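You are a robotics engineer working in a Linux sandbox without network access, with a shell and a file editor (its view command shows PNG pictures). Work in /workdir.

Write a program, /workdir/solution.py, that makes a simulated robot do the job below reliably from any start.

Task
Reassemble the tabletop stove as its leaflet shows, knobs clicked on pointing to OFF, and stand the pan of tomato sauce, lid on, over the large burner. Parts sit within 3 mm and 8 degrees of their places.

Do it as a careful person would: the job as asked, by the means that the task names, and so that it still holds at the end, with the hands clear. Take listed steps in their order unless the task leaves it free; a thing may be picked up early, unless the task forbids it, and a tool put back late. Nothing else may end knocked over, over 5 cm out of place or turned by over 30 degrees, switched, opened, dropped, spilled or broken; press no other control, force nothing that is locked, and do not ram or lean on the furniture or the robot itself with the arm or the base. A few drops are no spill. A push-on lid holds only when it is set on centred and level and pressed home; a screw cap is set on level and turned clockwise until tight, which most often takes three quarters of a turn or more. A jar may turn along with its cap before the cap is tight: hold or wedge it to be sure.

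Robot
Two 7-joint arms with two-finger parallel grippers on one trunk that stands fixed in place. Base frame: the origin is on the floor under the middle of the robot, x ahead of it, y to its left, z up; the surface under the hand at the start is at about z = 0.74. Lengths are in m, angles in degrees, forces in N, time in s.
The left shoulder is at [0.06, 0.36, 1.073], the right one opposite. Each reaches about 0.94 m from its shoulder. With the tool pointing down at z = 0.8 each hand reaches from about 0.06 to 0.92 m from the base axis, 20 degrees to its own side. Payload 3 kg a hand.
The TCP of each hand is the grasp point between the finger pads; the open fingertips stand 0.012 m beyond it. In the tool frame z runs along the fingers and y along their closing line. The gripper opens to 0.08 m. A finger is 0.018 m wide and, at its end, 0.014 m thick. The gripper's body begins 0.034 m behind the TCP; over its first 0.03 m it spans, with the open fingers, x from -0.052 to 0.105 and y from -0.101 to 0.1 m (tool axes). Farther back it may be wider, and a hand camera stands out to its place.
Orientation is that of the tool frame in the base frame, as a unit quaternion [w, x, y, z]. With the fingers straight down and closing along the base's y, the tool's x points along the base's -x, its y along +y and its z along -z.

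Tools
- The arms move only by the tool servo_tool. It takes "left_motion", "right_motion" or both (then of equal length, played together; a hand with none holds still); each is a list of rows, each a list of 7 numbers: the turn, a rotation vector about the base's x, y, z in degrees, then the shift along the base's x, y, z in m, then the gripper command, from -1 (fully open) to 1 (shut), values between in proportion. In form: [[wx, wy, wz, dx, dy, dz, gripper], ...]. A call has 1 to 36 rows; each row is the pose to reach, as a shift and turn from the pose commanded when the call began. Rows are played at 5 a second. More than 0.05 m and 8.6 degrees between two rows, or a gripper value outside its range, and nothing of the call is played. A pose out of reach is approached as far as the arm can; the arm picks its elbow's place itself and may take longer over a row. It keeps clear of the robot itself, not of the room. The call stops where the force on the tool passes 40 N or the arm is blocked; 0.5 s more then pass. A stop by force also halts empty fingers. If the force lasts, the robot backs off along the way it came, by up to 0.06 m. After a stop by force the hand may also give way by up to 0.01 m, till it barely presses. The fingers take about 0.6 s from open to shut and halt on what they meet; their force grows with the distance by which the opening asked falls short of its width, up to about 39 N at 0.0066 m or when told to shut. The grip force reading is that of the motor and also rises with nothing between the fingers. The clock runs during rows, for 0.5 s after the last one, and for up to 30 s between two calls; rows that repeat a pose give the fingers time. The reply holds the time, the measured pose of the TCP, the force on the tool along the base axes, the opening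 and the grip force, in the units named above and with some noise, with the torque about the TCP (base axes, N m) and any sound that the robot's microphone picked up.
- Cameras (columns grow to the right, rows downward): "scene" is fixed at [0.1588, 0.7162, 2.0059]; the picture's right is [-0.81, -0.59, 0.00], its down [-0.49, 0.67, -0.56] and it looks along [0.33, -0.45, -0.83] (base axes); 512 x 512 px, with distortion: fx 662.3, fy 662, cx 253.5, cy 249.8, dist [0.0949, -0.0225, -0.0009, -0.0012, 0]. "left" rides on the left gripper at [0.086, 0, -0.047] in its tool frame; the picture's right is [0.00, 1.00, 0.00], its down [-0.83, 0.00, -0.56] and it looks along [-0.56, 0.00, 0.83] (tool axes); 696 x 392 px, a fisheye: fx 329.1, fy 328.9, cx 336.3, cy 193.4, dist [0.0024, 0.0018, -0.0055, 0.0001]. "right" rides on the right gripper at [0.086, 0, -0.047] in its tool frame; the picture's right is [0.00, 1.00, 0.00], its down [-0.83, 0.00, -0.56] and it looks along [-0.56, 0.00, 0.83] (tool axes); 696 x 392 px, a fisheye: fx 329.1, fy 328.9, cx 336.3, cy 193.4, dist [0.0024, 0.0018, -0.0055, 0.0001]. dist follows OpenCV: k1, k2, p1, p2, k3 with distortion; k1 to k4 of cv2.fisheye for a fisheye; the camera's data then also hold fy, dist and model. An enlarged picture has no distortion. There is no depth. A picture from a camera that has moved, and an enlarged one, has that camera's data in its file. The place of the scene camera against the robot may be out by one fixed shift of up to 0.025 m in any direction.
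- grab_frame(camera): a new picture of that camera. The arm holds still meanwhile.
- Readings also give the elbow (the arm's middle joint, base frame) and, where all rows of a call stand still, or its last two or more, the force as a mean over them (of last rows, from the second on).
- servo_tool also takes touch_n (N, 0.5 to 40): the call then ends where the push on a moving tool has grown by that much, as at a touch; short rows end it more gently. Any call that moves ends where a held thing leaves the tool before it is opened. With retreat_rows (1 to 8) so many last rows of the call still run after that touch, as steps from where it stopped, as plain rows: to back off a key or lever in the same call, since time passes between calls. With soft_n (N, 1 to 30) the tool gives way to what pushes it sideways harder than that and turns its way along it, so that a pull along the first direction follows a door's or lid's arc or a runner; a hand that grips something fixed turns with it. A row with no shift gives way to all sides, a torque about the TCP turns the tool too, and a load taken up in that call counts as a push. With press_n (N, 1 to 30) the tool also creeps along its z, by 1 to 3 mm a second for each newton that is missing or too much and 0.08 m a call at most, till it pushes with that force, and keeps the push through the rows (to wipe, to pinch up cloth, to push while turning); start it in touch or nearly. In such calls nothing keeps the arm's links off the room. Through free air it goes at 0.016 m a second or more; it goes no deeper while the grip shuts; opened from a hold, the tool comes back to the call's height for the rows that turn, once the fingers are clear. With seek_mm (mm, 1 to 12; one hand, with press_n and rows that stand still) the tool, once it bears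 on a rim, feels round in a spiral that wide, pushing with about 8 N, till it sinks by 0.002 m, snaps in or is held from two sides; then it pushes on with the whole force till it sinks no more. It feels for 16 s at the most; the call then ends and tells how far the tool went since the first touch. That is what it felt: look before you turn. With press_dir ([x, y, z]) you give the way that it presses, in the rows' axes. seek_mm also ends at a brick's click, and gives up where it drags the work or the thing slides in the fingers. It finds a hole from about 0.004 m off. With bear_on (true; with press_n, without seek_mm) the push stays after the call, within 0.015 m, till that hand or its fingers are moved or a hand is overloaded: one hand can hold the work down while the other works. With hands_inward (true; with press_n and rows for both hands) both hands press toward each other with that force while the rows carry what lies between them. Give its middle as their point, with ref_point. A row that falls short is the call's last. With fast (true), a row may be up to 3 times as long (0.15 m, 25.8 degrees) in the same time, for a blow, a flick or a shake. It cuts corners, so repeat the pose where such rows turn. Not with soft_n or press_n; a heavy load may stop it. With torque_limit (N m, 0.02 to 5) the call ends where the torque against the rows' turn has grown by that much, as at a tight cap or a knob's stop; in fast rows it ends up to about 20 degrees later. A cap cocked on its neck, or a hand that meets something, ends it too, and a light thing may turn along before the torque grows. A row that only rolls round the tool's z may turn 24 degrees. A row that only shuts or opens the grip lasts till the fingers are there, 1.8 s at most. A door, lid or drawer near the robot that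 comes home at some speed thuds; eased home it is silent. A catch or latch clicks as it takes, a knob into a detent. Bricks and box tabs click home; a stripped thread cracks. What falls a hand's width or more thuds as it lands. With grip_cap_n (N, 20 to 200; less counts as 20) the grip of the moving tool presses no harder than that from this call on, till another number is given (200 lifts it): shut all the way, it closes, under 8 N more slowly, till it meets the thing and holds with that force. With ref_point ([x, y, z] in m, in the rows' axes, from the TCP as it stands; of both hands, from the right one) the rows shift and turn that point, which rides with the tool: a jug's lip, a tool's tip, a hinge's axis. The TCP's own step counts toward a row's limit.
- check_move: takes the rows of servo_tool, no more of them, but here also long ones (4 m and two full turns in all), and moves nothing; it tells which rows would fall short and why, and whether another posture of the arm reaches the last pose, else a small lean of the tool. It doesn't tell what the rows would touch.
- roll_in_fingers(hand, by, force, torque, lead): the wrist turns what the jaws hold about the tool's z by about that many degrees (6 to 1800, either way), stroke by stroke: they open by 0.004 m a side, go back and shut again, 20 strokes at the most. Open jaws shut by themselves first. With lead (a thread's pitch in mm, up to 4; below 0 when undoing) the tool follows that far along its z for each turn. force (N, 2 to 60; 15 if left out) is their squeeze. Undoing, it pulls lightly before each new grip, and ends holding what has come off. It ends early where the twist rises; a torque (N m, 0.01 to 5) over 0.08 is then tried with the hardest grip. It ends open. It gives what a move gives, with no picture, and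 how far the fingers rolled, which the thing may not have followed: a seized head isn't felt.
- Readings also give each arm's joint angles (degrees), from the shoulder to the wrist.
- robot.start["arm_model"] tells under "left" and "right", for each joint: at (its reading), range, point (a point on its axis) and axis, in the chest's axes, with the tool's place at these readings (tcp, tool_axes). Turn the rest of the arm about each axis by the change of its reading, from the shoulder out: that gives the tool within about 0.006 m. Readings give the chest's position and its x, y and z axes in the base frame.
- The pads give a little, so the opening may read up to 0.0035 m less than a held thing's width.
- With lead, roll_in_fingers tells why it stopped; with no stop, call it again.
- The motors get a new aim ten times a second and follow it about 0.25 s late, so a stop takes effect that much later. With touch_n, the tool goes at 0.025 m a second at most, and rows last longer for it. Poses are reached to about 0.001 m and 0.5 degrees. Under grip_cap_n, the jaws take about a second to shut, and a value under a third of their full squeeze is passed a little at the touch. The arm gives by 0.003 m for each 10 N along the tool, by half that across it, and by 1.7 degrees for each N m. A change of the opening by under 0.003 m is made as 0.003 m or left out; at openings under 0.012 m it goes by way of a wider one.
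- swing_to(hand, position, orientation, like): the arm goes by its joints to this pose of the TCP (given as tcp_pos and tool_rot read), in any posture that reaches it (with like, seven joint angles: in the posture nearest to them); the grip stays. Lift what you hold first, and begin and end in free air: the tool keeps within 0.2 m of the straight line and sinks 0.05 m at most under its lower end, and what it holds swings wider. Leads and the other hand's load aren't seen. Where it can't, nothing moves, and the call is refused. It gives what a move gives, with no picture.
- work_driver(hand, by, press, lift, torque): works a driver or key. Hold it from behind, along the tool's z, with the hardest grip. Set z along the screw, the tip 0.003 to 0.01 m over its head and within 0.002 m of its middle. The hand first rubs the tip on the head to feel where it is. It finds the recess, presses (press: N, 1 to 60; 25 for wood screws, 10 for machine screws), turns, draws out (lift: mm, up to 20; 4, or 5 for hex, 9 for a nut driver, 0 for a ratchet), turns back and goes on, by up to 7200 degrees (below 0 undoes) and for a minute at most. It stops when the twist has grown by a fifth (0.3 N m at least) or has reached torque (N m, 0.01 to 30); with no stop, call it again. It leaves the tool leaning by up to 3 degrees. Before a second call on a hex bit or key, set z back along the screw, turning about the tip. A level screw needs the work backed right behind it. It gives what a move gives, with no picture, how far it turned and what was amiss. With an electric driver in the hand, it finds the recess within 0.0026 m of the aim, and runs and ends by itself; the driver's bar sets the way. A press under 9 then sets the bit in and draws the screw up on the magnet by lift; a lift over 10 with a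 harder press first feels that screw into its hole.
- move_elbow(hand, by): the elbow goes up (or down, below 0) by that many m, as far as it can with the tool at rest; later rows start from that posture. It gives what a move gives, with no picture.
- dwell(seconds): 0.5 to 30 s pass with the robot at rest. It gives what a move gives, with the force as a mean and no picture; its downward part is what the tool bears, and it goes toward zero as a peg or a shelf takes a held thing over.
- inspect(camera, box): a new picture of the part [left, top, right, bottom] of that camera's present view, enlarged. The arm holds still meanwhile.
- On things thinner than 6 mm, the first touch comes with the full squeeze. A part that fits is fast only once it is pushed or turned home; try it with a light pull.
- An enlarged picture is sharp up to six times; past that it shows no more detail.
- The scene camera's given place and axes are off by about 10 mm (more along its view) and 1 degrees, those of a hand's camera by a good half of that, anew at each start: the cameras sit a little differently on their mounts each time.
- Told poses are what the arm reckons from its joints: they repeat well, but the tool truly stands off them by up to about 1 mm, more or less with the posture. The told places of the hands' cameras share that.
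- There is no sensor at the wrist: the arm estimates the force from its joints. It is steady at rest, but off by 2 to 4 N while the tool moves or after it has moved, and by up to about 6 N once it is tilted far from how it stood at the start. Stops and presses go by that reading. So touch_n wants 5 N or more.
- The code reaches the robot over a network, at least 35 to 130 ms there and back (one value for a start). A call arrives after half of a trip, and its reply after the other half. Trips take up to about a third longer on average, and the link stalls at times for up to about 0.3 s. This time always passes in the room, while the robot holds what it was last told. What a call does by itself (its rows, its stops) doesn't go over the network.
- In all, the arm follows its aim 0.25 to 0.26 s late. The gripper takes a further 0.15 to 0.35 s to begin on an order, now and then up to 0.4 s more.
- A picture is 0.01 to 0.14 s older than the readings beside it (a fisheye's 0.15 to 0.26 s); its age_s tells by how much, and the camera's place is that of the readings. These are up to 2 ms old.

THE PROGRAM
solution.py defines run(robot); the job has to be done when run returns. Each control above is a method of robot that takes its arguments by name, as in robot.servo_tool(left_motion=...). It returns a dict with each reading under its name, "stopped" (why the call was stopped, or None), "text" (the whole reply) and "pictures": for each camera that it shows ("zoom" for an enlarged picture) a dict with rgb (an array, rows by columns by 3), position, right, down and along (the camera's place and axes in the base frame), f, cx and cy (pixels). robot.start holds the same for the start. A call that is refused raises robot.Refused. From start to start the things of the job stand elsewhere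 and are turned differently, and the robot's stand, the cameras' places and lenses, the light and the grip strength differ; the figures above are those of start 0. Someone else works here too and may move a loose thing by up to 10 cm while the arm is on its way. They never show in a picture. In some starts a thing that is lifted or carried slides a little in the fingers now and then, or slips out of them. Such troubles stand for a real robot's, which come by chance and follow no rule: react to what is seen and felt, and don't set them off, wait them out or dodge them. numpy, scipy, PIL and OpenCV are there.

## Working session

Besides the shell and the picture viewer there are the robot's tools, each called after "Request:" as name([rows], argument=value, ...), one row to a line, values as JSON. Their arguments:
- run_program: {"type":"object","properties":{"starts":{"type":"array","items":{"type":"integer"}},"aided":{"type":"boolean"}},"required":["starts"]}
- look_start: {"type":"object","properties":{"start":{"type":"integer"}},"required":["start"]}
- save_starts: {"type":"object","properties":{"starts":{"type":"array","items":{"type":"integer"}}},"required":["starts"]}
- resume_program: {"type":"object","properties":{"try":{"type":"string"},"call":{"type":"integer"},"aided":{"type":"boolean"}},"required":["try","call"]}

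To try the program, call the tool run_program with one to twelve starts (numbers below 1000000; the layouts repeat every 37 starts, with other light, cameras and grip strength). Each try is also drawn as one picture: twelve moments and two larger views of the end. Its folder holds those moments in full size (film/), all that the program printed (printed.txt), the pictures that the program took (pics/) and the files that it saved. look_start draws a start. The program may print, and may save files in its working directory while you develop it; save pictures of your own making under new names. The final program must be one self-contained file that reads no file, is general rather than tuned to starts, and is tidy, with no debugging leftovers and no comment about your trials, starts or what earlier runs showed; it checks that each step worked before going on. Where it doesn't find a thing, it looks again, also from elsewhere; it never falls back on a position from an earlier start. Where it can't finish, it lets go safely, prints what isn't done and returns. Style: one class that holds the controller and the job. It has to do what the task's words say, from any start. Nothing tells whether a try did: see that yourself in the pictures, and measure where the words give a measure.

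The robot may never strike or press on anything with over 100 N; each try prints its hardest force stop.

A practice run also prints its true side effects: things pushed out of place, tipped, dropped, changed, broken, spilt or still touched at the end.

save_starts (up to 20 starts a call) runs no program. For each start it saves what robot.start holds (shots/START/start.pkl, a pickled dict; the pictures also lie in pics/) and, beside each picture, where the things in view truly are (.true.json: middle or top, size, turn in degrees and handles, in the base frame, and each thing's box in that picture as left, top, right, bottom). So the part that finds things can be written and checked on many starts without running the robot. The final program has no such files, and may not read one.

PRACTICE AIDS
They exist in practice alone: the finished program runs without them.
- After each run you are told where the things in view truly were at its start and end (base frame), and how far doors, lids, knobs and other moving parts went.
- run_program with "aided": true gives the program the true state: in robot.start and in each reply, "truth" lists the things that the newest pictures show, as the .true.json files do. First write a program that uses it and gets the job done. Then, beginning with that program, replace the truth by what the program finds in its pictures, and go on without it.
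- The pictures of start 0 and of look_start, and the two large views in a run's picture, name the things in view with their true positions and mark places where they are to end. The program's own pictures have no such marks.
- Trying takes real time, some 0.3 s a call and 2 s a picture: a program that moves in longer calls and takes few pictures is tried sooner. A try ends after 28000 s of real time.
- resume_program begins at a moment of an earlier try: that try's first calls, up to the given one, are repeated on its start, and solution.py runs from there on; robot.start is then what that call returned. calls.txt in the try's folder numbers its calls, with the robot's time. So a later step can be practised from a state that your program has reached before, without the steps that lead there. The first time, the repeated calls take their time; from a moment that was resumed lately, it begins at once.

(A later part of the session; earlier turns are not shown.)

```bash
cd /workdir && sed -n 620,1065p solution.py
```

```text
    values = sample(view, points, 0.5 * cell / pixel_size(view, np.r_[view.camera[:2, 3], height]))
    return values, (shown * (steepness > 0.35) * steepness ** 4).astype(np.float32)


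def spot_stove(view):
    """The likeliest pose of the stove in a view: a pale top with three dark burners on the wood."""
    cell, corner, height = 5 * MM, np.array([0.2, -0.65]), TABLE + STOVE_HEIGHT
    image, shown = top_view(view, height, corner, (160, 230), cell)
    image[shown == 0] = np.median(image[shown > 0], 0)
    grid = np.dstack([*(np.indices((111, 111)) - 55) * cell, np.zeros((111, 111))])
    best = Record(score=-1)
    for yaw in np.arange(-45, 46, 3):
        x, y, _ = np.moveaxis(apply(frame(yaw=-yaw), grid), -1, 0) / MM
        beyond = np.maximum(abs(x) - 105, abs(y) - 220)
        burner = np.min([np.hypot(x - BURNER_X, y - at) for _, at in SIZES.values()], 0)
        patterns = [(1, beyond > 0, beyond < 35), (0, np.digitize(burner, (23, 52)), beyond < -5)]
        score = sum(cv2.matchTemplate(np.ascontiguousarray(image[..., channel]), pattern.astype(np.float32),
                                      cv2.TM_CCOEFF_NORMED, mask=mask.astype(np.float32)).clip(-1, 1)
                    for channel, pattern, mask in patterns)
        peak = np.unravel_index(np.nan_to_num(score, nan=-1).argmax(), score.shape)
        if score[peak] > best.score:
            best = Record(score=score[peak], pose=frame(*corner + cell * np.add(peak, 55), height, yaw))
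    return best.pose


def table_colours(view, height, shapes):
    """Maps of the colours that a view shows at a height over the table, and of how well it shows them."""
    values, shown = top_view(view, TABLE + height, MAP_CORNER, MAP_SHAPE, CELL, shapes)
    seen = values[shown > 0]
    counts, bins = np.histogram(seen[:, 1], np.arange(0.5, 1.5, 0.05))
    wood = np.median(seen[abs(seen[:, 1] - bins[counts.argmax()]) < 0.15], 0)
    return colours(values, wood), shown


def hints(views, kind, shapes, count, level=0.0):
    """The places on the table, or at a level over it, that look most like a kind of part, with scores from 0 to 1."""
    colour, height, inner, outer, _ = LOOKS[kind]
    maps = [table_colours(view, level + height * MM, shapes) for view in views]
    shown = sum(weights for _, weights in maps)
    likeness = sum(found[colour] * weights for found, weights in maps) / (shown + 1e-6)
    around = max(outer + 10, 36)
    cells = np.arange(-around, around + 1, CELL / MM)
    radius = np.hypot(cells[:, None], cells)
    score, found = np.zeros(MAP_SHAPE, np.float32), []
    for weight, low, high in ((1, inner, outer), (-2, outer + 2, around), (-0.7, inner - 10, inner - 2)):
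        kernel = ((low <= radius) & (radius <= high)).astype(np.float32)
        kernel /= max(kernel.sum(), 1)
        score += weight * cv2.filter2D(likeness, -1, kernel) / np.maximum(cv2.filter2D(np.sign(shown), -1, kernel), 0.6)
    for _ in range(count):
        peak = np.unravel_index(score.argmax(), score.shape)
        if score[peak] > 0.2:
            found.append((score[peak], MAP_CORNER + CELL * np.array(peak)))
        cv2.circle(score, peak[::-1], int((outer + 6) * MM / CELL), 0, -1)
    return found


def clutter(views, shapes):
    """A map of the heights of whatever else is on the table.

    Small things are taken to be low; large ones, like a leaflet, to lean back from their near edge.
    """
    maps = [table_colours(view, 4 * MM, shapes) for view in views]
    foreign = [np.where(shown > 0, found["grey"] + found["brass"] + found["red"], np.nan) for found, shown in maps]
    y = MAP_CORNER[1] + CELL * np.arange(MAP_SHAPE[1])
    taken = np.uint8((np.fmin.reduce(foreign) > 0.5) & (y > COUNTER_Y + 0.03))
    taken = cv2.morphologyEx(taken, cv2.MORPH_OPEN, np.ones((3, 3)))
    large = cv2.morphologyEx(taken, cv2.MORPH_CLOSE, np.ones((7, 7)))
    large = cv2.morphologyEx(large, cv2.MORPH_OPEN, np.ones((25, 50)))
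    depth = np.cumsum(np.maximum.accumulate(large), axis=0) * CELL
    return np.maximum(taken * CLUTTER_HEIGHT, np.minimum(depth * LEAFLET_SLOPE, LEAFLET_HEIGHT))


def settle(views, kind, pose, others, reach=8 * MM):
    """Fit a part that stands within reach of a pose, however it is turned."""
    solids = SHAPES[kind]
    round_part = [solid for solid in solids if solid.radius]
    pose = best_shift(views, round_part, pose, reach, others)
    if kind in SYMMETRY:
        pose = fit(views, round_part, pose, others=others, reaches=(2.5, 1.5)).pose
        pose = best_turn(views, solids, pose, np.arange(0, SYMMETRY[kind], 2 if kind == "pan" else 5), others)
    return fit(views, solids, pose, others=others)


def best_views(views, point, shapes, count=3):
    """The nearest of the views that show a point."""
    def shows(view):
        eye = view.camera[:3, 3]
        return in_picture(view, project(view, point)) and all(
            first_hit(solids, apply(inv(pose), eye), apply(inv(pose), point[None]))[0] > norm(point - eye)
            for solids, pose in [(view.fingers, view.hand), *shapes])
    return sorted(filter(shows, views), key=lambda view: norm(point - view.camera[:3, 3]))[:count]


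def strange_edges(view, point, shapes):
    """A map of the edges in a view that the known shapes do not explain, each as a vector of twice its angle."""
    scale = MM / pixel_size(view, point)
    down, right = np.gradient(2 * scale * cv2.GaussianBlur(view.image, (0, 0), 0.6 * scale), axis=(0, 1))
    field = np.dstack([(right ** 2 - down ** 2).sum(-1), (2 * right * down).sum(-1)])
    field = (field / (norm(field, axis=-1, keepdims=True) + 0.2 ** 2)).astype(np.float32)
    for solids, pose in shapes:
        for pixel in project(view, outline(view, solids, pose)[0]).astype(int):
            cv2.circle(field, pixel.tolist(), int(1.8 * scale + 1), 0, -1)
    return field


def edge_match(views, fields, solids, poses):
    """For each pose, how well the edges of a shape line up with those in the fields, all of them alike."""
    points, tangents, _ = edges(solids)
    body, chosen = solids[0], np.linspace(0, len(points) - 1, 64).astype(int)
    points, tangents = apply(poses, points[chosen]), tangents[chosen] @ np.swapaxes(poses[:, :3, :3], 1, 2)
    levels = np.linspace(*body.z, int(8 * np.ptp(body.z) / body.radius))
    axis, middles = poses[:, None, :3, 2], apply(poses, np.outer(levels, UP))
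    tangents = np.hstack([tangents, axis.repeat(len(levels), 1)])
    sides, score = body.radius * (-1) ** np.arange(len(levels))[:, None], np.zeros(len(poses))
    for view, field in zip(views, fields):
        flanks = middles + sides * unit(np.cross(axis, middles - view.camera[:3, 3]))
        starts = np.hstack([points, flanks]).astype(np.float32)
        pixels = project(view, starts).astype(np.float32)
        x, y = np.moveaxis(unit(project(view, starts + MM * tangents) - pixels), -1, 0)
        seen = cv2.remap(field, pixels[..., 0], pixels[..., 1], cv2.INTER_NEAREST)
        score += np.sqrt((seen[..., 0] * (y * y - x * x) - seen[..., 1] * 2 * x * y).mean(1).clip(0))
    return score


def fit_anyhow(views, kind, poses, shapes):
    """Fit a part that lies near one of these poses; it counts as found as far as the worst view of it agrees."""
    solids = SHAPES[kind]
    body = [solid for solid in solids if solid.radius or kind == "knob"]

    def others(pose):
        return [shape for shape in shapes if shape[0] is STOVE or norm((shape[1] - pose)[:3, 3]) < 0.15]

    def agreement(solids, pose):
        singles = [fit([view], solids, pose, IN_HAND, others(pose), reaches=(0.7,)) for view in views]
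        shares = [single.found for single in singles if single.points > 30]
        return (np.mean(shares) + min(shares)) / 2 if len(shares) > 1 else 0

    poses = [fit(views, body, pose, ANYHOW, others(pose)).pose for pose in poses]
    pose = max(poses, key=lambda pose: agreement(body, pose))
    if len(solids) == 1 and tilt_of(pose) > 90:
        pose = upended(*solids, pose)
    pose = best_turn(views, solids, pose, np.arange(0, SYMMETRY.get(kind, 1), 5), others(pose))
    pose = fit(views, solids, pose, ANYHOW, others(pose)).pose
    if kind not in SYMMETRY:
        pose = frame(*pose[:3, 3], np.degrees(np.arctan2(pose[1, 2], pose[0, 2])), tilt_of(pose))
    return Record(pose=pose, found=agreement(solids, pose))


def locate(views, kind, point, shapes, seats, reach=0.13):
    """Fit a part that has come to rest, however it lies: round a point, on a seat, or where its colour shows."""
    solids, random = SHAPES[kind], np.random.default_rng(0)
    heights, points = np.maximum(footprints(shapes), TABLE), skin(solids, 0.015)
    steps, size = np.array([4, 3, 2.5, 2, 1.5, 1.2, 1, 0.8]) * MM, np.ptp(points, axis=0).max() / 2
    sharp = [strange_edges(view, point, shapes) for view in views]
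    fields = [[cv2.GaussianBlur(field, (0, 0), 0.6 * step / pixel_size(view, point))
               for view, field in zip(views, sharp)] for step in steps]

    def dropped(middle, reach, count, tilts):
        x, y = middle[:2, None] + random.uniform(-reach, reach, (2, count))
        bearing, turn = random.uniform(0, 360, (2, count))
        poses = frame(x, y, 0, bearing, random.uniform(*tilts, count)) @ frame(yaw=turn)
        placed = apply(poses, points)
        poses[:, 2, 3] = (heights_under(heights, placed) - placed[..., 2]).max(1)
        return poses[np.argsort(-edge_match(views, fields[0], solids, poses))[:40]]

    def shaken(poses):
        for step, blurred in zip(steps, fields):
            shakes = random.normal(0, step, (6, len(poses), 30)) * np.r_[0, np.ones(29)]
            tries = poses[:, None] @ frame(*shakes[:3], *np.degrees(shakes[3:] / size))
            score = edge_match(views, blurred, solids, tries.reshape(-1, 4, 4)).reshape(-1, 30)
            kept = np.argsort(-score.max(1))[:int(0.72 * len(poses)) + 1]
            poses = tries[kept, score.argmax(1)[kept]]
        return poses[:8]

    ranges = ((0, 0), (0, 10), (5, 20), (15, 30), (25, 50), (40, 90), (90, 90), (90, 180))
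    groups = [shaken(np.vstack([dropped(point, reach, 10000, tilts) for tilts in ranges]))]
    groups += [[seat, *shaken(dropped(seat[:3, 3], 0.02, 2000, (0, 25)))] for seat in seats]
    if size < 0.02:
        spots = [spot for level in (0, STOVE_HEIGHT) for _, spot in hints(views, kind, shapes, 3, level)
                 if norm(spot - point[:2]) < 0.22]
        groups += [shaken(dropped(spot, 0.025, 4000, tilts)) for spot in spots for tilts in ((0, 0), (90, 90))]
    return max((fit_anyhow(views, kind, poses, shapes) for poses in groups), key=lambda found: found.found)


# ---------------------------------------------------------------- choosing grips

HOVER = 0.07
FINGER_PLAY = 8 * MM  # how much wider than a part the fingers come down
FROM_TIP = frame(-9 * MM, 0, 12 * MM)  # the hand's frame as seen from the fingertips' lower edge when it leans
ON_FLANK = frame(-7 * MM, 0, 14.6 * MM, 0, 90)  # the frame under the middle of a lying tube, in its own
LITTLE_CARE = 0.25
EASY_REACH = 0.83  # from a shoulder, along the table
RAKE_PLAY = 5 * MM  # between a part and the ring that is put round it
PITCHES = (-8, -4, 0, 4, 8, 12, 16, 20, 25, 30, 35, 40)
SIDELONG = (64, 67, 70)  # pitches from which the hand can also take a part that lies on its side


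def grips(width, low, yaws=(0,), cost=0.0, pitches=PITCHES, at=(0, 0), lean=3, stiff=1.0, lead=0, within=np.eye(4)):
    """Ways to hold a part: the hand's poses in the part's frame, and what each costs.

    The fingers close on a width at a spot given by radius and bearing, their lowest corner low above
    the part's underside. The stiffer the grip, the less the hand likes any pitch but its lean. As it
    pitches, it bears on the part up to lead nearer to that corner. These lengths are in mm.
    """
    yaw, pitch = (np.ravel(values) for values in np.meshgrid(yaws, pitches))
    sine = np.sin(np.radians(pitch))
    tip = frame(at[0] * MM, 0, (low + (9 - lead * abs(sine)) * abs(sine)) * MM, yaw, pitch)
    return Record(width=width * MM, poses=within @ frame(yaw=at[1]) @ tip @ frame(-lead * MM * sine, 0, 12 * MM),
                  cost=cost + stiff * ((pitch - lean) / 25) ** 2)


def crown_grips(r):
    """Best is a grip that shows the fork to the camera and leaves the wrist some play; none may pinch the fork."""
    beside = np.arange(-50, 51, 10)
    return [grips(2 * r, 2, beside, lean=9), grips(2 * r, 2, beside + 180, cost=6),
            grips(2 * r, 7, np.arange(0, 360, 10), cost=12),
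            grips(2 * r, 1.5, np.arange(125, 236, 5), cost=10, pitches=(28, 31, 34, 37), lead=-6)]


GRIPS = {
    "tube": [grips(14, 14.5, lead=10), grips(14, 17, (0, 180), cost=12, at=(5, 0)),
             grips(14, 12, cost=30, pitches=SIDELONG),
             *(grips(width, low, (yaw, yaw + 180), cost=30 + 2 * low, lead=10, within=ON_FLANK)
               for width, low, yaw in ((14, 1.5, 0), (14, 4, 0), (29.2, 2, 90), (29.2, 7, 90)))],
    **{f"{size} crown": crown_grips(r) for size, (r, _) in SIZES.items()},
    **{f"{size} cap": [grips(2 * r, 1.5, stiff=2, lead=10), grips(2 * r, 4, cost=8)] for size, (r, _) in SIZES.items()},
    "knob": [grips(11.2, 15.2, (0, 180)), grips(28.5, 15.2, (-90, 90), cost=3),
             grips(11.2, 15.2, (0, 180), cost=12, pitches=(-18, -13)),
             grips(31.8, 2.5, np.arange(0, 360, 15), cost=30, pitches=SIDELONG)],
    "stand": [grips(6, 40.5, (180,), at=(40, 45)),
              grips(6, 40.5, cost=0.5, pitches=(*PITCHES, 50, 60, 70), at=(40, 45))],
    "pan": [grips(20, 16, pitches=(33,), at=(92, 0), stiff=0)],
    "lid": [grips(27.5, 23)],
}


def effort(hand, poses, width, maps):
    """What it costs to have the open hand at these poses, infinite where it cannot be, and its yaw there."""
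    arm, lifted = posture(hand, poses), posture(hand, raised(poses, HOVER))
    slack = np.minimum(arm.slack, lifted.slack)
    able = (slack > 0) & (abs(arm.yaw - lifted.yaw) < 1) & (tilt_of(poses) < max(SIDELONG) + 2)
    able[able] = clearance(maps, frame(*arm.wrist[able].T), skin([ring(45, (-45, 0))], 0.02)) > 0
    corners = skin(hand_shape(width + FINGER_PLAY), 0.02)
    able[able] = (apply(poses[able], corners)[..., 2] > TABLE - 1.5 * MM + 6 * MM * (corners[:, 2] > 0.03)).all(1)
    room = clearance(maps, poses[able], skin(hand_shape(width + FINGER_PLAY), 4 * MM))
    sight = clearance(maps, poses[able], np.linspace(MOUNT[:3, 3], (-0.035, 0, 0.01), 12))
    cost = np.full(slack.shape, np.inf)
    cost[able] = np.where(room > 0, 3 * MM / (room + 1e-9), np.inf) + 1.5 * (sight == 0)
    return cost + np.maximum(2 - slack, 0) ** 2 / 3 + abs(stance_of(poses)[..., 5]) / 6, arm.yaw


def load_points(kind, hold, gap):
    """Points that cover a hand and the part that it holds."""
    return np.vstack([skin(hand_shape(gap), 6 * MM), apply(hold, skin(SHAPES[kind], 6 * MM))])


def plan_carry(kind, origin, target, maps, care=1.0):
    """The best way to take a part from one pose to another in one grip: the hand and its two poses.

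    The less care the target calls for, the less it matters how good the grip is.
    """
    turns = frame(yaw=np.arange(0, 360, SYMMETRY.get(kind, 10)))
    options = []
    for hand, ways in product(HANDS, GRIPS[kind]):
        takes, puts = (pose @ turns @ ways.poses[:, None] for pose in (origin, target))
        (take, take_yaw), (put, put_yaw) = (effort(hand, poses, ways.width, maps) for poses in (takes, puts))
        winding = abs(take_yaw[:, :, None] - put_yaw[:, None]) / 200
        cost = care * ways.cost[:, None, None] + take[:, :, None] + put[:, None] + winding
        cost += norm(target[:3, 3] - origin[:3, 3])
        for way, i, j in zip(*np.unravel_index(np.argsort(cost, None)[:4], cost.shape)):
            options.append(Record(cost=cost[way, i, j], hand=hand, width=ways.width, origin=origin, target=target,
                                  take=takes[way, i], put=puts[way, j], turn=turns[j] @ inv(turns[i])))
    for option in sorted((option for option in options if option.cost < np.inf), key=lambda option: option.cost):
        ends = [stance_for(option.hand, raised(pose, 0.03)) for pose in (option.take, option.put)]
        if best_route(option.hand, *ends, maps, load_points(kind, inv(option.take) @ origin, option.width)).reachable:
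            return option
    return Record(cost=np.inf)


def roomy(kind, poses, maps):
    """Those of the poses in which a part has plenty of room round it."""
    return poses[clearance(maps, raised(poses, 0.015), skin(SHAPES[kind], 6 * MM)) == MARGINS[-1]]


def table_spots(kind, yaw, origin, maps):
    """Spots on the table for a part: at its origin, and some free ones that are handy for the arms."""
    grid = frame(*np.meshgrid(np.arange(0.4, 0.8, 0.02), np.arange(-0.5, 0.45, 0.02)), TABLE, yaw).reshape(-1, 4, 4)
    spots, handy = [np.r_[origin[:2, 3], TABLE]], (0.42, origin[1, 3] / 2, TABLE)
    for spot in sorted(roomy(kind, grid, maps)[:, :3, 3], key=lambda spot: norm(spot - handy)):
        if len(spots) < 6 and norm(spots - spot, axis=1).min() > 0.12:
            spots.append(spot)
    return spots


def plan_stopover(kind, origin, target, spots, maps):
    """The best carry to one of the spots from where one more carry gets the part to its target."""
    best = Record(cost=np.inf)
    for spot in spots:
        second = plan_carry(kind, spot, target, maps)
        if second.cost < best.cost:
            first = plan_carry(kind, origin, spot, maps, LITTLE_CARE)
            if first.cost + second.cost < best.cost:
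                best = Record(**{**vars(first), "cost": first.cost + second.cost})
    return best


def plan_rake(kind, pose, stand, maps):
    """The best way to put a stand's ring round a part that is far out, and the shift that draws it within reach."""
    middle, radius = cv2.minEnclosingCircle(apply(pose, edges(SHAPES[kind])[0])[:, :2].astype(np.float32))
    x, y = min((shoulder[:2] - middle for shoulder in SHOULDERS.values()), key=norm)
    play, length = SHAPES["stand"][0].bore - radius - RAKE_PLAY, np.hypot(x, y) - EASY_REACH
    if play > 0 and length > 0.02:
        for turn in (0, 15, -15, 30, -30):
            toward = frame(*middle, TABLE, np.degrees(np.arctan2(y, x)) + turn)
            target, shifts = toward @ frame(play, yaw=45), frame(*np.outer(toward[:3, 0], np.linspace(0, length, 6)))
            if clearance(maps, shifts @ target, skin(SHAPES["stand"], 6 * MM)).min() >= MARGINS[1]:
                plan = plan_carry("stand", stand, target, maps, LITTLE_CARE)
                if plan.cost < np.inf and effort(plan.hand, shifts @ plan.put, plan.width, maps)[0].max() < np.inf:
                    return Record(**vars(plan), shift=shifts[-1, :3, 3])
    return Record(cost=np.inf)


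def best_push(poses, cost, results, maps):
    """The best of the runs of poses that shut fingers could follow, with the hand for it and its result."""
    options = []
    for hand in HANDS:
        own, yaw = effort(hand, poses, -FINGER_PLAY, maps)
        own = np.where(abs(np.diff(yaw)).max(1) < 90, own.max(1) + cost, np.inf)
        options.append(Record(cost=own.min(), hand=hand, poses=poses[own.argmin()], result=results[own.argmin()]))
    return min(options, key=lambda option: option.cost)


def plan_shove(kind, pose, maps, maps_with_part):
    """The best way to push a part along the table with the side of a finger, to where the hands have more room."""
    points, probes = apply(pose, skin(SHAPES[kind], 6 * MM)), grips(0, 2, np.arange(0, 360, 15)).poses
    middle = np.r_[(points.min(0) + points.max(0))[:2] / 2, TABLE]
    low = min((points[:, 2].max() - TABLE) / 2 / MM + 1, 8)

    def room_at(spot):
        return sum(np.isfinite(effort(hand, frame(*spot) @ probes, -FINGER_PLAY, maps)[0]).sum() for hand in HANDS)

    options, to_beat = [], 1.5 * room_at(middle)
    for bearing, length in product(range(0, 360, 15), (0.03, 0.06, 0.1)):
        shift = length * frame(yaw=bearing)[:3, 0]
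        if clearance(maps, frame(*np.outer(shift, np.linspace(0.3, 1.3, 8))), points).min() > 0:
            options.append(Record(bearing=bearing, length=length, shift=shift, room=room_at(middle + shift)))
    slants = np.r_[-30:31:10, 150:211:10]
    for option in sorted((option for option in options if option.room > to_beat), key=lambda option: -option.room):
        ways, toward = grips(0, low, slants + 90, lead=10), frame(*middle, option.bearing)
        behind = apply(inv(toward), points)[:, 0].min() - 14 * MM
        aside = np.repeat([0, -7 * MM, 7 * MM], len(ways.poses))
        run = frame(behind + np.linspace(-8 * MM, option.length, 6), aside[:, None])
        poses = toward @ run @ np.tile(ways.poses, (3, 1, 1))[:, None]
        cost = np.tile(ways.cost + abs(wrap(stance_of(ways.poses)[:, 3] - 90, 180)) / 10, 3) + 2 * (aside != 0)
        cost[clearance(maps_with_part, poses[:, 0], skin(hand_shape(0), 4 * MM)) == 0] = np.inf
        plan = best_push(poses, cost, [frame(*option.shift) @ pose] * len(poses), maps)
        if plan.cost < np.inf:
            return plan
    return None


def plan_swing(pan, turn, maps, maps_with_pan):
    """The best way to push the pan's handle round by an angle."""
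    side = np.sign(turn)
    radius, slant, pitch = (np.ravel(values) for values in np.meshgrid(
        np.arange(90, 165, 10) * MM, np.arange(-50, 51, 10), np.arange(1, 41, 3)))
    # The fingers' lowest edge passes 8 mm under the handle's top, 4 mm clear of its side.
    clear = (13 + 14 * abs(np.sin(np.radians(slant))) + 8 * np.tan(np.radians(pitch))) * MM
    ways = frame(radius, -side * clear, 33 * MM, side * 90 + slant, pitch) @ FROM_TIP
    poses = pan @ frame(yaw=np.linspace(0, turn + 2 * side, 6)) @ ways[:, None]
    cost = 15 * (0.16 - radius) + abs(slant) / 40 + pitch / 50
    cost[clearance(maps_with_pan, raised(poses[:, 0], 8 * MM), skin(hand_shape(0), 4 * MM)) == 0] = np.inf
    return best_push(poses, cost, [pan @ frame(yaw=turn)] * len(poses), maps)


def plan_draw(pan, maps):
    """The best way to draw the pan nearer, the fingers hooked just inside its rim and well above the sauce."""
    bearings, pitches = (np.ravel(values) for values in np.meshgrid(np.arange(120, 241, 10), np.arange(5, 31, 5)))
    toward = frame(*pan[:3, 3], bearings)
    poses = toward[:, None] @ frame(np.linspace(45, 100, 6) * MM, 0, 35 * MM, 0, pitches[:, None]) @ FROM_TIP
    results = toward @ frame(39 * MM) @ inv(toward) @ pan
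    free = clearance(maps, results, skin(SHAPES["pan"], 6 * MM)) > 0
    return best_push(poses, np.where(free, abs(bearings - 180) / 60, np.inf), results, maps)


def plan_push(pan, maps, maps_with_pan):
    """The way to push the pan so that a hand can take it by its handle, if it needs that and there is one."""
    turns, (ways,) = np.arange(-60, 61, 3), GRIPS["pan"]
    poses = pan @ frame(yaw=turns) @ ways.poses[0]
    cost = np.min([effort(hand, poses, ways.width, maps)[0] for hand in HANDS], 0)
    cost += abs(turns) / 60 + 0.8 * (turns != 0)
    best = turns[cost.argmin()] if cost.min() < np.inf else 0
    plans = [plan_swing(pan, turn, maps, maps_with_pan) for turn in (best, 0.7 * best, 0.4 * best) if abs(turn) >= 3]
    if cost[turns == 0] == np.inf:
        plans.append(plan_draw(pan, maps))
    return next((plan for plan in plans if plan.cost < np.inf), None)


# ---------------------------------------------------------------- the job

PARKED = {"left": (0.55, 0.58, 1.07), "right": (0.55, -0.56, 1.07)}
PLAIN_JOINTS = [0, 0, 0, 120, 0, 60, 0]
LOOKOUTS = {"right": [(0.5, -0.12), (0.76, -0.12), (0.73, -0.4), (0.44, -0.42)],
            "left": [(0.46, 0.3), (0.74, 0.38), (0.76, 0.1)]}
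LOOKOUT_HEIGHT = 0.99
SEARCH_SPOTS = list(product((0.52, 0.76), (-0.46, -0.22, 0.02, 0.26)))
# Views of the stove for the left hand: y of the point looked at, distance, and the hand's yaw and pitch.
STOVE_VIEWS = ((-0.07, 0.22, -20, 0), (0.12, 0.2, 30, 20), (0.07, 0.22, 55, 0),
               (0.12, 0.2, -100, 0), (0.0, 0.22, -190, 12), (0.07, 0.32, -110, 0))
# Shifts in mm along the hand's x and y, and turns, with which to try a part that catches on a rim.
NUDGES = ((0, 0, 0), (0, 0, 0), (0.7, 0, 2), (-0.7, 0, -2), (0, 0.7, -2), (0, -0.7, 2),
          (1, 1, 0), (-1, -1, 0), (1, -1, 0), (-1, 1, 0))
OPEN = 0.08
KIT = [*["tube"] * 3, *(f"{size} {name}" for name in ("crown", "cap") for size in SIZES),
       *["knob"] * 3, *["stand"] * 3, "pan", "lid"]
HANDLE_BEARING = 110  # of the pan on the stove, as the leaflet draws it
PAN_SEAT = 52  # mm over the stove's top
STOPOVER_COST = 1.0
TRIES = 20  # how many moves a step may take
ARM_GIVE = 0.3 * MM  # for each newton


class Trouble(Exception):
    """A step did not work out."""


def on_table(part):
    return part.pose is not None and part.pose[2, 3] < TABLE + 4 * MM and tilt_of(part.pose) < 4


def astray(part):
    """Tell whether a loose part lies askew or on top of something."""
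    return part.pose is not None and not (part.place or on_table(part) or part.kind == "pan")


def hull(part):
    """Points that cover a part where it stands."""
    return apply(part.pose, skin(SHAPES[part.kind], 0.02))


def target_of(place):
    return place.base.pose @ place.pose


def unfilled(steps):
    """The empty places of the first step that has any."""
```

```bash
cd /workdir && sed -n 1065,1460p solution.py
```

```text
    """The empty places of the first step that has any."""
    return next((empty for step in steps if (empty := [place for place in step if not place.part])), [])


class StoveJob:
    """Drives the two arms through the steps of the leaflet."""

    def __init__(self, robot):
        self.robot = robot
        self.readings = dict(robot.start)
        self.grip = {hand: OPEN for hand in HANDS}
        self.mount = {hand: MOUNT for hand in HANDS}
        self.stove = Record(kind="stove", pose=None, place=None)
        self.parts = [Record(kind=kind, pose=None, place=None, lost_at=None) for kind in KIT]
        self.steps = []  # the places of each step that has been begun
        self.clutter = np.zeros(MAP_SHAPE)
        self.hand = "right"
        self.held = None
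        self.mishaps = []  # spots where a part may lie that has fallen or does not sit right
        self.sounds = ""
        self.surveyed = False
        self.setbacks = 0

    # ------------------------------------------------------------ moving the working hand

    def pose(self, hand=None):
        hand = hand or self.hand
        w, x, y, z = self.readings[f"{hand}_tool_rot"]
        pose = frame(*self.readings[f"{hand}_tcp_pos"])
        pose[:3, :3] = Rotation.from_quat([x, y, z, w]).as_matrix() * [-1, 1, -1]
        return pose

    def gap(self):
        return self.readings[f"{self.hand}_finger_gap"]

    def use(self, hand):
        """Go on with this empty hand, once the other is parked and its own shoulder is not wound up."""
        other = HANDS[hand == "left"]
        if norm(self.pose(other)[:3, 3] - PARKED[other]) > 0.02:
            self.hand = other
            self.travel(frame(*PARKED[other]))
        self.hand = hand
        if abs(self.readings[f"{hand}_joint angles"][2]) > 60:
            self.travel(frame(*LOOKOUTS[hand][0], 1.08))
            self.readings.update(self.call(self.robot.swing_to, hand=hand, position=self.readings[f"{hand}_tcp_pos"],
                                           orientation=self.readings[f"{hand}_tool_rot"], like=PLAIN_JOINTS))

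    def call(self, control, **arguments):
        try:
            return control(**arguments)
        except self.robot.Refused as refusal:
            raise Trouble(f"the robot refused: {refusal}") from refusal

    def play(self, poses, **guards):
        """Play one row for each pose, and feel whether a held part is still there. Gives why the rows were stopped."""
        start = self.pose()
        command = float(np.clip(1 - 2 * self.grip[self.hand] / OPEN, -1, 1))
        turns = Rotation.from_matrix(poses[:, :3, :3] @ start[:3, :3].T).as_rotvec(degrees=True)
        rows = [[*row, command] for row in np.c_[turns, poses[:, :3, 3] - start[:3, 3]].tolist()]
        reply = self.call(self.robot.servo_tool, **{f"{self.hand}_motion": rows}, **guards)
        self.readings.update(reply)
        self.sounds += str(reply.get("heard", ""))
        if self.held and (self.gap() < self.held.gap - 3 * MM or "left the tool" in str(reply["stopped"])):
            lost, self.held = self.held, None
            before, after = start @ lost.pose, self.pose() @ lost.pose
            self.suspect(after[:3, 3] + np.clip((before - after)[:3, 3], -0.05, 0.05))
            raise Trouble(f"the {lost.part.kind} slipped out of the fingers")
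        return reply["stopped"]

    def follow(self, leg, pace=1.0, rest=0):
        """Move through a run of stances, easing in and out, then rest for some rows."""
        slack = posture(self.hand, frame_of(leg)).slack
        if slack.min() < min(LEAST_SLACK, slack[0] - 0.1):
            raise Trouble(f"the {self.hand} arm cannot reach where it should go")
        steps = np.diff(leg, axis=0)
        rows = np.maximum(norm(steps[:, :3], axis=1) / 0.045, norm(steps[:, 3:], axis=1) / 7) * 1.3 / pace
        rows = np.r_[0, np.cumsum(rows + 1e-9)]
        for start, end in pairwise(np.linspace(0, rows[-1], int(rows[-1] // 30) + 2)):
            time = np.linspace(0, 1, int(end - start) + 2)[1:]
            reached = start + (end - start) * np.r_[time - 0.3 * np.sin(2 * np.pi * time) / (2 * np.pi), np.ones(rest)]
            stances = np.column_stack([np.interp(reached, rows, column) for column in leg.T])
            stopped = self.play(frame_of(stances))
            miss = twist_of(inv(frame_of(stances[-1])) @ self.pose())
            if max(norm(miss[:3]) / (5 * MM), norm(miss[3:]) / np.radians(3)) > (1 if stopped else 3):
                raise Trouble(f"the {self.hand} arm was held up on its way")

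    def move(self, pose, pace=1.0, rest=0):
        """Move straight to a pose nearby."""
        start, goal = stance_of(self.pose()), stance_of(pose)
        goal[3] = start[3] + wrap(goal[3] - start[3])
        self.follow(np.array([start, goal]), pace, rest)

    def travel(self, pose, pace=1.0, rest=0):
        """Bring the hand, with what it holds, to a pose by a way that is clear."""
        points = skin(hand_shape(max(self.gap(), self.grip[self.hand])), 6 * MM)
        if self.held:
            points = load_points(self.held.part.kind, self.held.pose, self.gap())
        ends = [stance_for(self.hand, end) for end in (self.pose(), pose)]
        route = best_route(self.hand, *ends, self.obstacles(), points)
        legs = [leg for leg in route.legs if abs(leg[-1] - leg[0]).max() > 3 * MM] or route.legs[-1:]
        for leg in legs:
            self.follow(leg, pace, rest if leg is legs[-1] else 0)

    def lower(self, pose, step, touch, press=0.0):
        """Sink to a pose, lining up over it first, and press that far past it for a moment.

        A touch ends the move. Gives how far above the pose the hand has stayed.
        """
        up = way_out(pose)
        start, goal, way = stance_of(self.pose()), stance_of(pose), np.r_[up, 0, 0, 0]
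        goal[3] = start[3] + wrap(goal[3] - start[3])
        height = (start - goal) @ way
        count = int(np.clip((height + press) / step + 1, 3, 34))
        stances = goal + np.outer(np.r_[np.linspace(height, -press, count + 1)[1:], -press], way)
        stances[0] += (start - goal - height * way) / 2
        touched = self.play(frame_of(stances), touch_n=touch)
        short = (self.pose() - pose)[:3, 3] @ up
        if not touched and short + press > 1 * MM:  # or the hand would drop by that much as it opens
            self.play(np.tile(raised(self.pose(), short + press - 0.5 * MM, up), (2, 1, 1)))
        return short

    def set_grip(self, gap):
        self.grip[self.hand] = gap
        self.play(np.tile(self.pose(), (3, 1, 1)))

    def scene(self, *without):
        """The shapes and poses of all things that stand somewhere."""
        return [(SHAPES[thing.kind], thing.pose) for thing in [self.stove, *self.parts]
                if thing.pose is not None and not any(thing is other for other in without)]

    def around(self, point, *without):
        """The things that may hide a point from a camera nearby."""
        return [(solids, pose) for solids, pose in self.scene(*without)
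                if solids is STOVE or norm(pose[:3, 3] - point) < 0.22]

    def obstacles(self, *without):
        """Maps of what to keep clear of. A part that is lost may still be where it was last seen."""
        lost = [(SHAPES[part.kind], part.lost_at) for part in self.missing() if part.lost_at is not None]
        return relief(self.scene(*without) + lost, self.clutter)

    # ------------------------------------------------------------ looking

    def look(self, points=None):
        """A picture from the hand's camera: its whole view, or enlarged round some points."""
        hand, pose = self.hand, self.pose()
        if points is None:
            picture = self.call(self.robot.grab_frame, camera=hand)["pictures"][hand]
        else:
            whole = view_of(self.robot.start["pictures"][hand], pose, self.mount[hand], 0)
            size = np.array(whole.image.shape[1::-1])
            pixels = np.clip(project(whole, points), 0, size)
            half = int(np.clip(np.ptp(pixels, axis=0).max() / 2 + 15, 58, size[1] // 2))
            middle = np.clip((pixels.min(0) + pixels.max(0)) / 2, half, size - half).astype(int)
            box = np.r_[middle - half, middle + half].tolist()
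            picture = self.call(self.robot.inspect, camera=hand, box=box)["pictures"]["zoom"]
        return view_of(picture, pose, self.mount[hand], self.gap())

    def facing(self, point, distance, yaw, pitch=0.0):
        """The pose of the hand whose camera looks straight at a point."""
        turned = frame(yaw=yaw, pitch=pitch)
        return frame(*point - apply(turned @ self.mount[self.hand], np.array([0, 0, distance]))) @ turned

    def look_from(self, pose):
        self.grip[self.hand] = OPEN
        self.travel(pose, rest=2)
        return self.look()

    def views_round(self, point):
        """Views of a spot and what lies round it, from three sides."""
        self.grip[self.hand] = OPEN
        poses = np.array([self.facing(point, 0.27, *way) for way in product(range(-180, 180, 15), (-15, 0, 20, 40))])
        cost, yaws = effort(self.hand, poses, OPEN, self.obstacles())
        sights, views = (poses @ self.mount[self.hand])[:, :3, 2], []
        cost += tilt_of(poses) / 15
        if cost.min() == np.inf:
            raise Trouble(f"the {self.hand} camera cannot get near enough")
        for _ in range(3):
            best = (cost + abs(yaws - stance_for(self.hand, self.pose())[3]) / 100).argmin()
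            self.travel(poses[best], rest=2)
            views.append(self.look(point + 0.16 * np.vstack([np.eye(3)[:2], -np.eye(3)[:2]])))
            cost += 30 * np.maximum(0.7 - norm(sights - sights[best], axis=1), 0)
        return views

    def lookouts(self, hand):
        """Poses from which a hand overlooks its side of the table; after each setback they are turned anew."""
        return [frame(*spot, LOOKOUT_HEIGHT, (0, 30, -30)[self.setbacks % 3]) for spot in LOOKOUTS[hand]]

    def calibrate(self):
        """Measure how the hand's camera sits on its mount, and where the stove is, from views of the stove."""
        side = 1 if self.hand == "left" else -1
        views, fits = [], []
        for y, distance, yaw, pitch in STOVE_VIEWS:
            point = apply(self.stove.pose, np.array([-0.01, side * y, 0]))
            pose = self.facing(point, distance, side * yaw, pitch)
            if posture(self.hand, pose).slack > 0:
                self.travel(pose, rest=2)
                view = self.look(point + 0.12 * np.vstack([np.eye(3)[:2], -np.eye(3)[:2]]))
                found = fit_stove(view, self.stove.pose)
                if found.found > 0.55:
                    views.append(view)
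                    fits.append(found)
        if len(views) < 4:
            raise Trouble(f"the {self.hand} camera cannot make out the stove")
        correction, pose, error = calibrate(views, fits)
        if error > 2:
            raise Trouble(f"the {self.hand} camera's views of the stove do not agree")
        self.mount[self.hand] = self.mount[self.hand] @ correction
        self.stove.pose = frame(*stance_of(pose)[:4])

    def survey(self):
        """Find the stove, the loose parts and whatever else is on the table."""
        views = []
        for hand in sorted(HANDS, key=lambda hand: hand != self.hand):
            self.use(hand)
            own = [self.look_from(pose) for pose in self.lookouts(hand)]
            if all(mount is MOUNT for mount in self.mount.values()):
                self.stove.pose = spot_stove(own[0])
            if self.mount[hand] is MOUNT:
                self.calibrate()
            for view in own:
                view.camera = view.hand @ self.mount[hand]
            views += own
        for part in self.parts:
            if on_table(part):
                part.pose = None
        self.detect(views)
        self.clutter = clutter(views, self.scene())
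        self.surveyed = True

    def missing(self):
        return [part for part in self.parts if part.pose is None and not (self.held and self.held.part is part)]

    def detect(self, views):
        """Look for the missing parts on the table."""
        known, candidates = self.scene(), []
        for kind in {part.kind for part in self.missing()}:
            for score, spot in hints(views, kind, known, 2 + KIT.count(kind)):
                near = best_views(views, np.r_[spot, TABLE + LOOKS[kind][1] * MM], known)
                if near:
                    found = settle(near, kind, frame(*spot, TABLE), known)
                    candidates.append(Record(**vars(found), kind=kind, score=score * found.found ** 2))
        for candidate in sorted(candidates, key=lambda candidate: -candidate.score):
            wanted = [part for part in self.missing() if part.kind == candidate.kind]
            apart = all(norm(pose[:3, 3] - candidate.pose[:3, 3]) > 0.02 for _, pose in self.scene())
            if wanted and apart and candidate.found > 0.52 and candidate.score > LOOKS[candidate.kind][4]:
                wanted[0].pose = frame(*candidate.pose[:2, 3], TABLE, stance_of(candidate.pose)[3])
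                covered = cv2.dilate(footprints([(SHAPES[candidate.kind], candidate.pose)]), np.ones((21, 21)))
                self.clutter[covered > 0] = 0

    def notice(self, view):
        """Tell whether a loose part that the view should show has gone from its place."""
        missed_before = len(self.missing())
        for part in self.parts:
            if part.pose is not None and not part.place and norm(part.pose[:3, 3] - view.camera[:3, 3]) < 0.3:
                others = self.around(part.pose[:3, 3], part)
                if best_views([view], part.pose[:3, 3] + (0, 0, 0.01), others):
                    found = fit([view], SHAPES[part.kind], part.pose, others=others, reaches=(2.5, 1.5, 1))
                    if found.points > 40 and found.found < 0.4:
                        self.lose(part)
        return len(self.missing()) > missed_before

    def suspect(self, spot):
        """Note a spot for a closer look."""
        if all(norm((spot - other)[:2]) > 0.06 for other in self.mishaps):
            self.mishaps.append(spot)

    def lose(self, part):
        """Forget where a part is, and count all that was fitted over it as loose again."""
        for other in self.parts[KIT.index(part.kind):]:
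            if other.place and norm((other.pose - part.pose)[:2, 3]) < 0.02:
                other.place.part, other.place = None, None
        if part.lost_at is not None or not on_table(part):
            self.suspect(part.pose[:3, 3])
        part.pose, part.lost_at = None, part.pose

    def recover(self, views, point):
        """Look for the missing parts round a point, however they lie; those that are fitted last come first."""
        for part in self.missing()[::-1]:
            seats = [target_of(place) for step in self.steps for place in step
                     if place.kind == part.kind and not place.part and place.base.pose is not None]
            near = [seat for seat in seats if norm(seat[:3, 3] - point) < 0.2]
            found = locate(views, part.kind, point, self.scene(), near)
            if found.found > least_found(part.kind):
                part.pose = raised(found.pose, max(TABLE - underside(SHAPES[part.kind], found.pose), 0))
                if on_table(part):
                    part.pose = frame(*part.pose[:2, 3], TABLE, stance_of(part.pose)[3])

    def examine(self, spot):
        """Look round a spot for the missing parts and, once there are none, for any knocked out of place."""
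        point = np.r_[spot[:2], TABLE + 0.04]
        self.use("left" if spot[1] > 0.15 else "right" if spot[1] < -0.15 else self.hand)
        views = self.views_round(point)
        self.recover(views, point)
        for part in self.parts[::-1]:
            if not self.missing() and norm(part.pose[:2, 3] - point[:2]) < 0.17:
                found = fit(views, SHAPES[part.kind], part.pose, SEATED, self.around(part.pose[:3, 3], part))
                moved = found.found > 0.5 and norm((found.pose - part.pose)[:3, 3]) > 2.5 * MM
                if found.points > 100 and (moved or found.found < least_found(part.kind) - 0.12):
                    self.lose(part)
                    self.recover(views, point)

    def search(self):
        """Look for the missing parts: at the mishaps, from where the hand is, from the lookouts, closely all over."""
        mishaps, self.mishaps = self.mishaps, []
        for spot in mishaps:
            self.examine(spot)
        if not self.missing():
            return
        here = self.pose()
        stations = [(self.hand, raised(here, max(0.93 - here[2, 3], 0)))]
        for hand in sorted(HANDS, key=lambda hand: hand != self.hand):
            lookouts = sorted(self.lookouts(hand), key=lambda pose: norm((pose - here)[:2, 3]))
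            stations += [(hand, pose) for pose in lookouts]
        views = []
        for hand, pose in stations:
            if self.missing():
                self.use(hand)
                views.append(self.look_from(pose))
                self.detect(views)
        for spot in sorted(SEARCH_SPOTS, key=lambda spot: norm(spot - here[:2, 3])):
            if self.missing():
                self.examine(spot)
        for spot in mishaps:  # for another look, at what the missing parts may have knocked
            self.suspect(spot)

    # ------------------------------------------------------------ handling a part

    def approach(self, part, hand, pose, gap):
        """Bring a hand over its pose at a part and see that the part is there. Gives the view."""
        self.use(hand)
        self.grip[hand] = gap
        self.travel(raised(pose, HOVER, way_out(pose)), rest=2)
        view, others = self.look(), self.around(part.pose[:3, 3], part)
        if self.notice(view):
            raise Trouble("something has been moved")
        found = fit([view], SHAPES[part.kind], part.pose, others=others)
        turned = settle([view], part.kind, part.pose, others)
        if turned.found > found.found + 0.03:
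            found = turned
        if found.found < least_found(part.kind) - 0.08:
            self.lose(part)
            raise Trouble(f"the {part.kind} is not where it was")
        part.pose = found.pose
        return view

    def take(self, part, plan):
        """Pick a part up. Gives False, and leaves it, if it turns out to stand otherwise than the plan has it."""
        solids, grasp = SHAPES[part.kind], inv(plan.origin) @ plan.take
        views = [self.approach(part, plan.hand, plan.take, plan.width + FINGER_PLAY)]
        if turn_between(plan.origin, part.pose) > 8:
            return False
        others = self.around(part.pose[:3, 3], part)
        if self.lower(part.pose @ grasp, 5 * MM, 9) > 3 * MM:
            raise Trouble(f"the hand met something on its way down to the {part.kind}")
        views.append(self.look(hull(part)))
        near = fit(views[1:], solids, part.pose, others=others)
        if near.points > 40 and near.found < 0.5:
            self.lose(part)
            raise Trouble(f"the {part.kind} is not between the fingers")
        part.pose = fit(views, solids, part.pose, (2 * MM, 2 * MM, 2 * MM, 0.3, 0.3, 5), others).pose
        if norm((part.pose @ grasp - self.pose())[:3, 3]) > 0.8 * MM:
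            self.move(part.pose @ grasp)
        hold = inv(self.pose()) @ part.pose
        hold[1, 3] = inv(grasp)[1, 3]
        self.set_grip(0)
        if abs(self.gap() - plan.width) > 4 * MM:
            raise Trouble(f"the fingers did not close on the {part.kind}")
        pitch = stance_of(plan.put)[4]
        self.held = Record(part=part, pose=hold, gap=self.gap(), origin=part.pose, blocked=False,
                           pace=0.45 if part.kind == "pan" else 0.9, pitches=(min(pitch - 4, -20), max(pitch + 4, 45)))
        part.pose = None
        self.move(raised(self.pose(), 0.02), self.held.pace / 3)
        return True

    def look_at_load(self, *also):
        """Look at the held part, and at some points near it, and measure how it sits in the fingers."""
        solids = SHAPES[self.held.part.kind]
        view = self.look(np.vstack([apply(self.pose() @ self.held.pose, skin(solids, 0.02)), *also]))
        found = fit_held(view, self.held.part.kind, self.held.pose)
        if found.found > 0.45:
            self.held.pose = inv(view.hand) @ found.pose
        view.fingers = view.fingers + placed(solids, self.held.pose)
        return view

    def marks(self, place):
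        return apply(place.base.pose, skin(place.marks, 0.02))

    def measure_base(self, place, views):
        """Measure where the thing stands that a place is on, if the views show enough of it."""
        base, target = place.base, target_of(place)
        others = self.around(target[:3, 3], base)
        found = fit(views, place.marks, base.pose, (2 * MM, 2 * MM, 1 * MM, 0.05, 0.05, 0.2), others, pivot=target)
        if found.points < 60:
            return
        if found.found < 0.35:
            raise Trouble(f"the place for the {place.kind} is not where it was")
```

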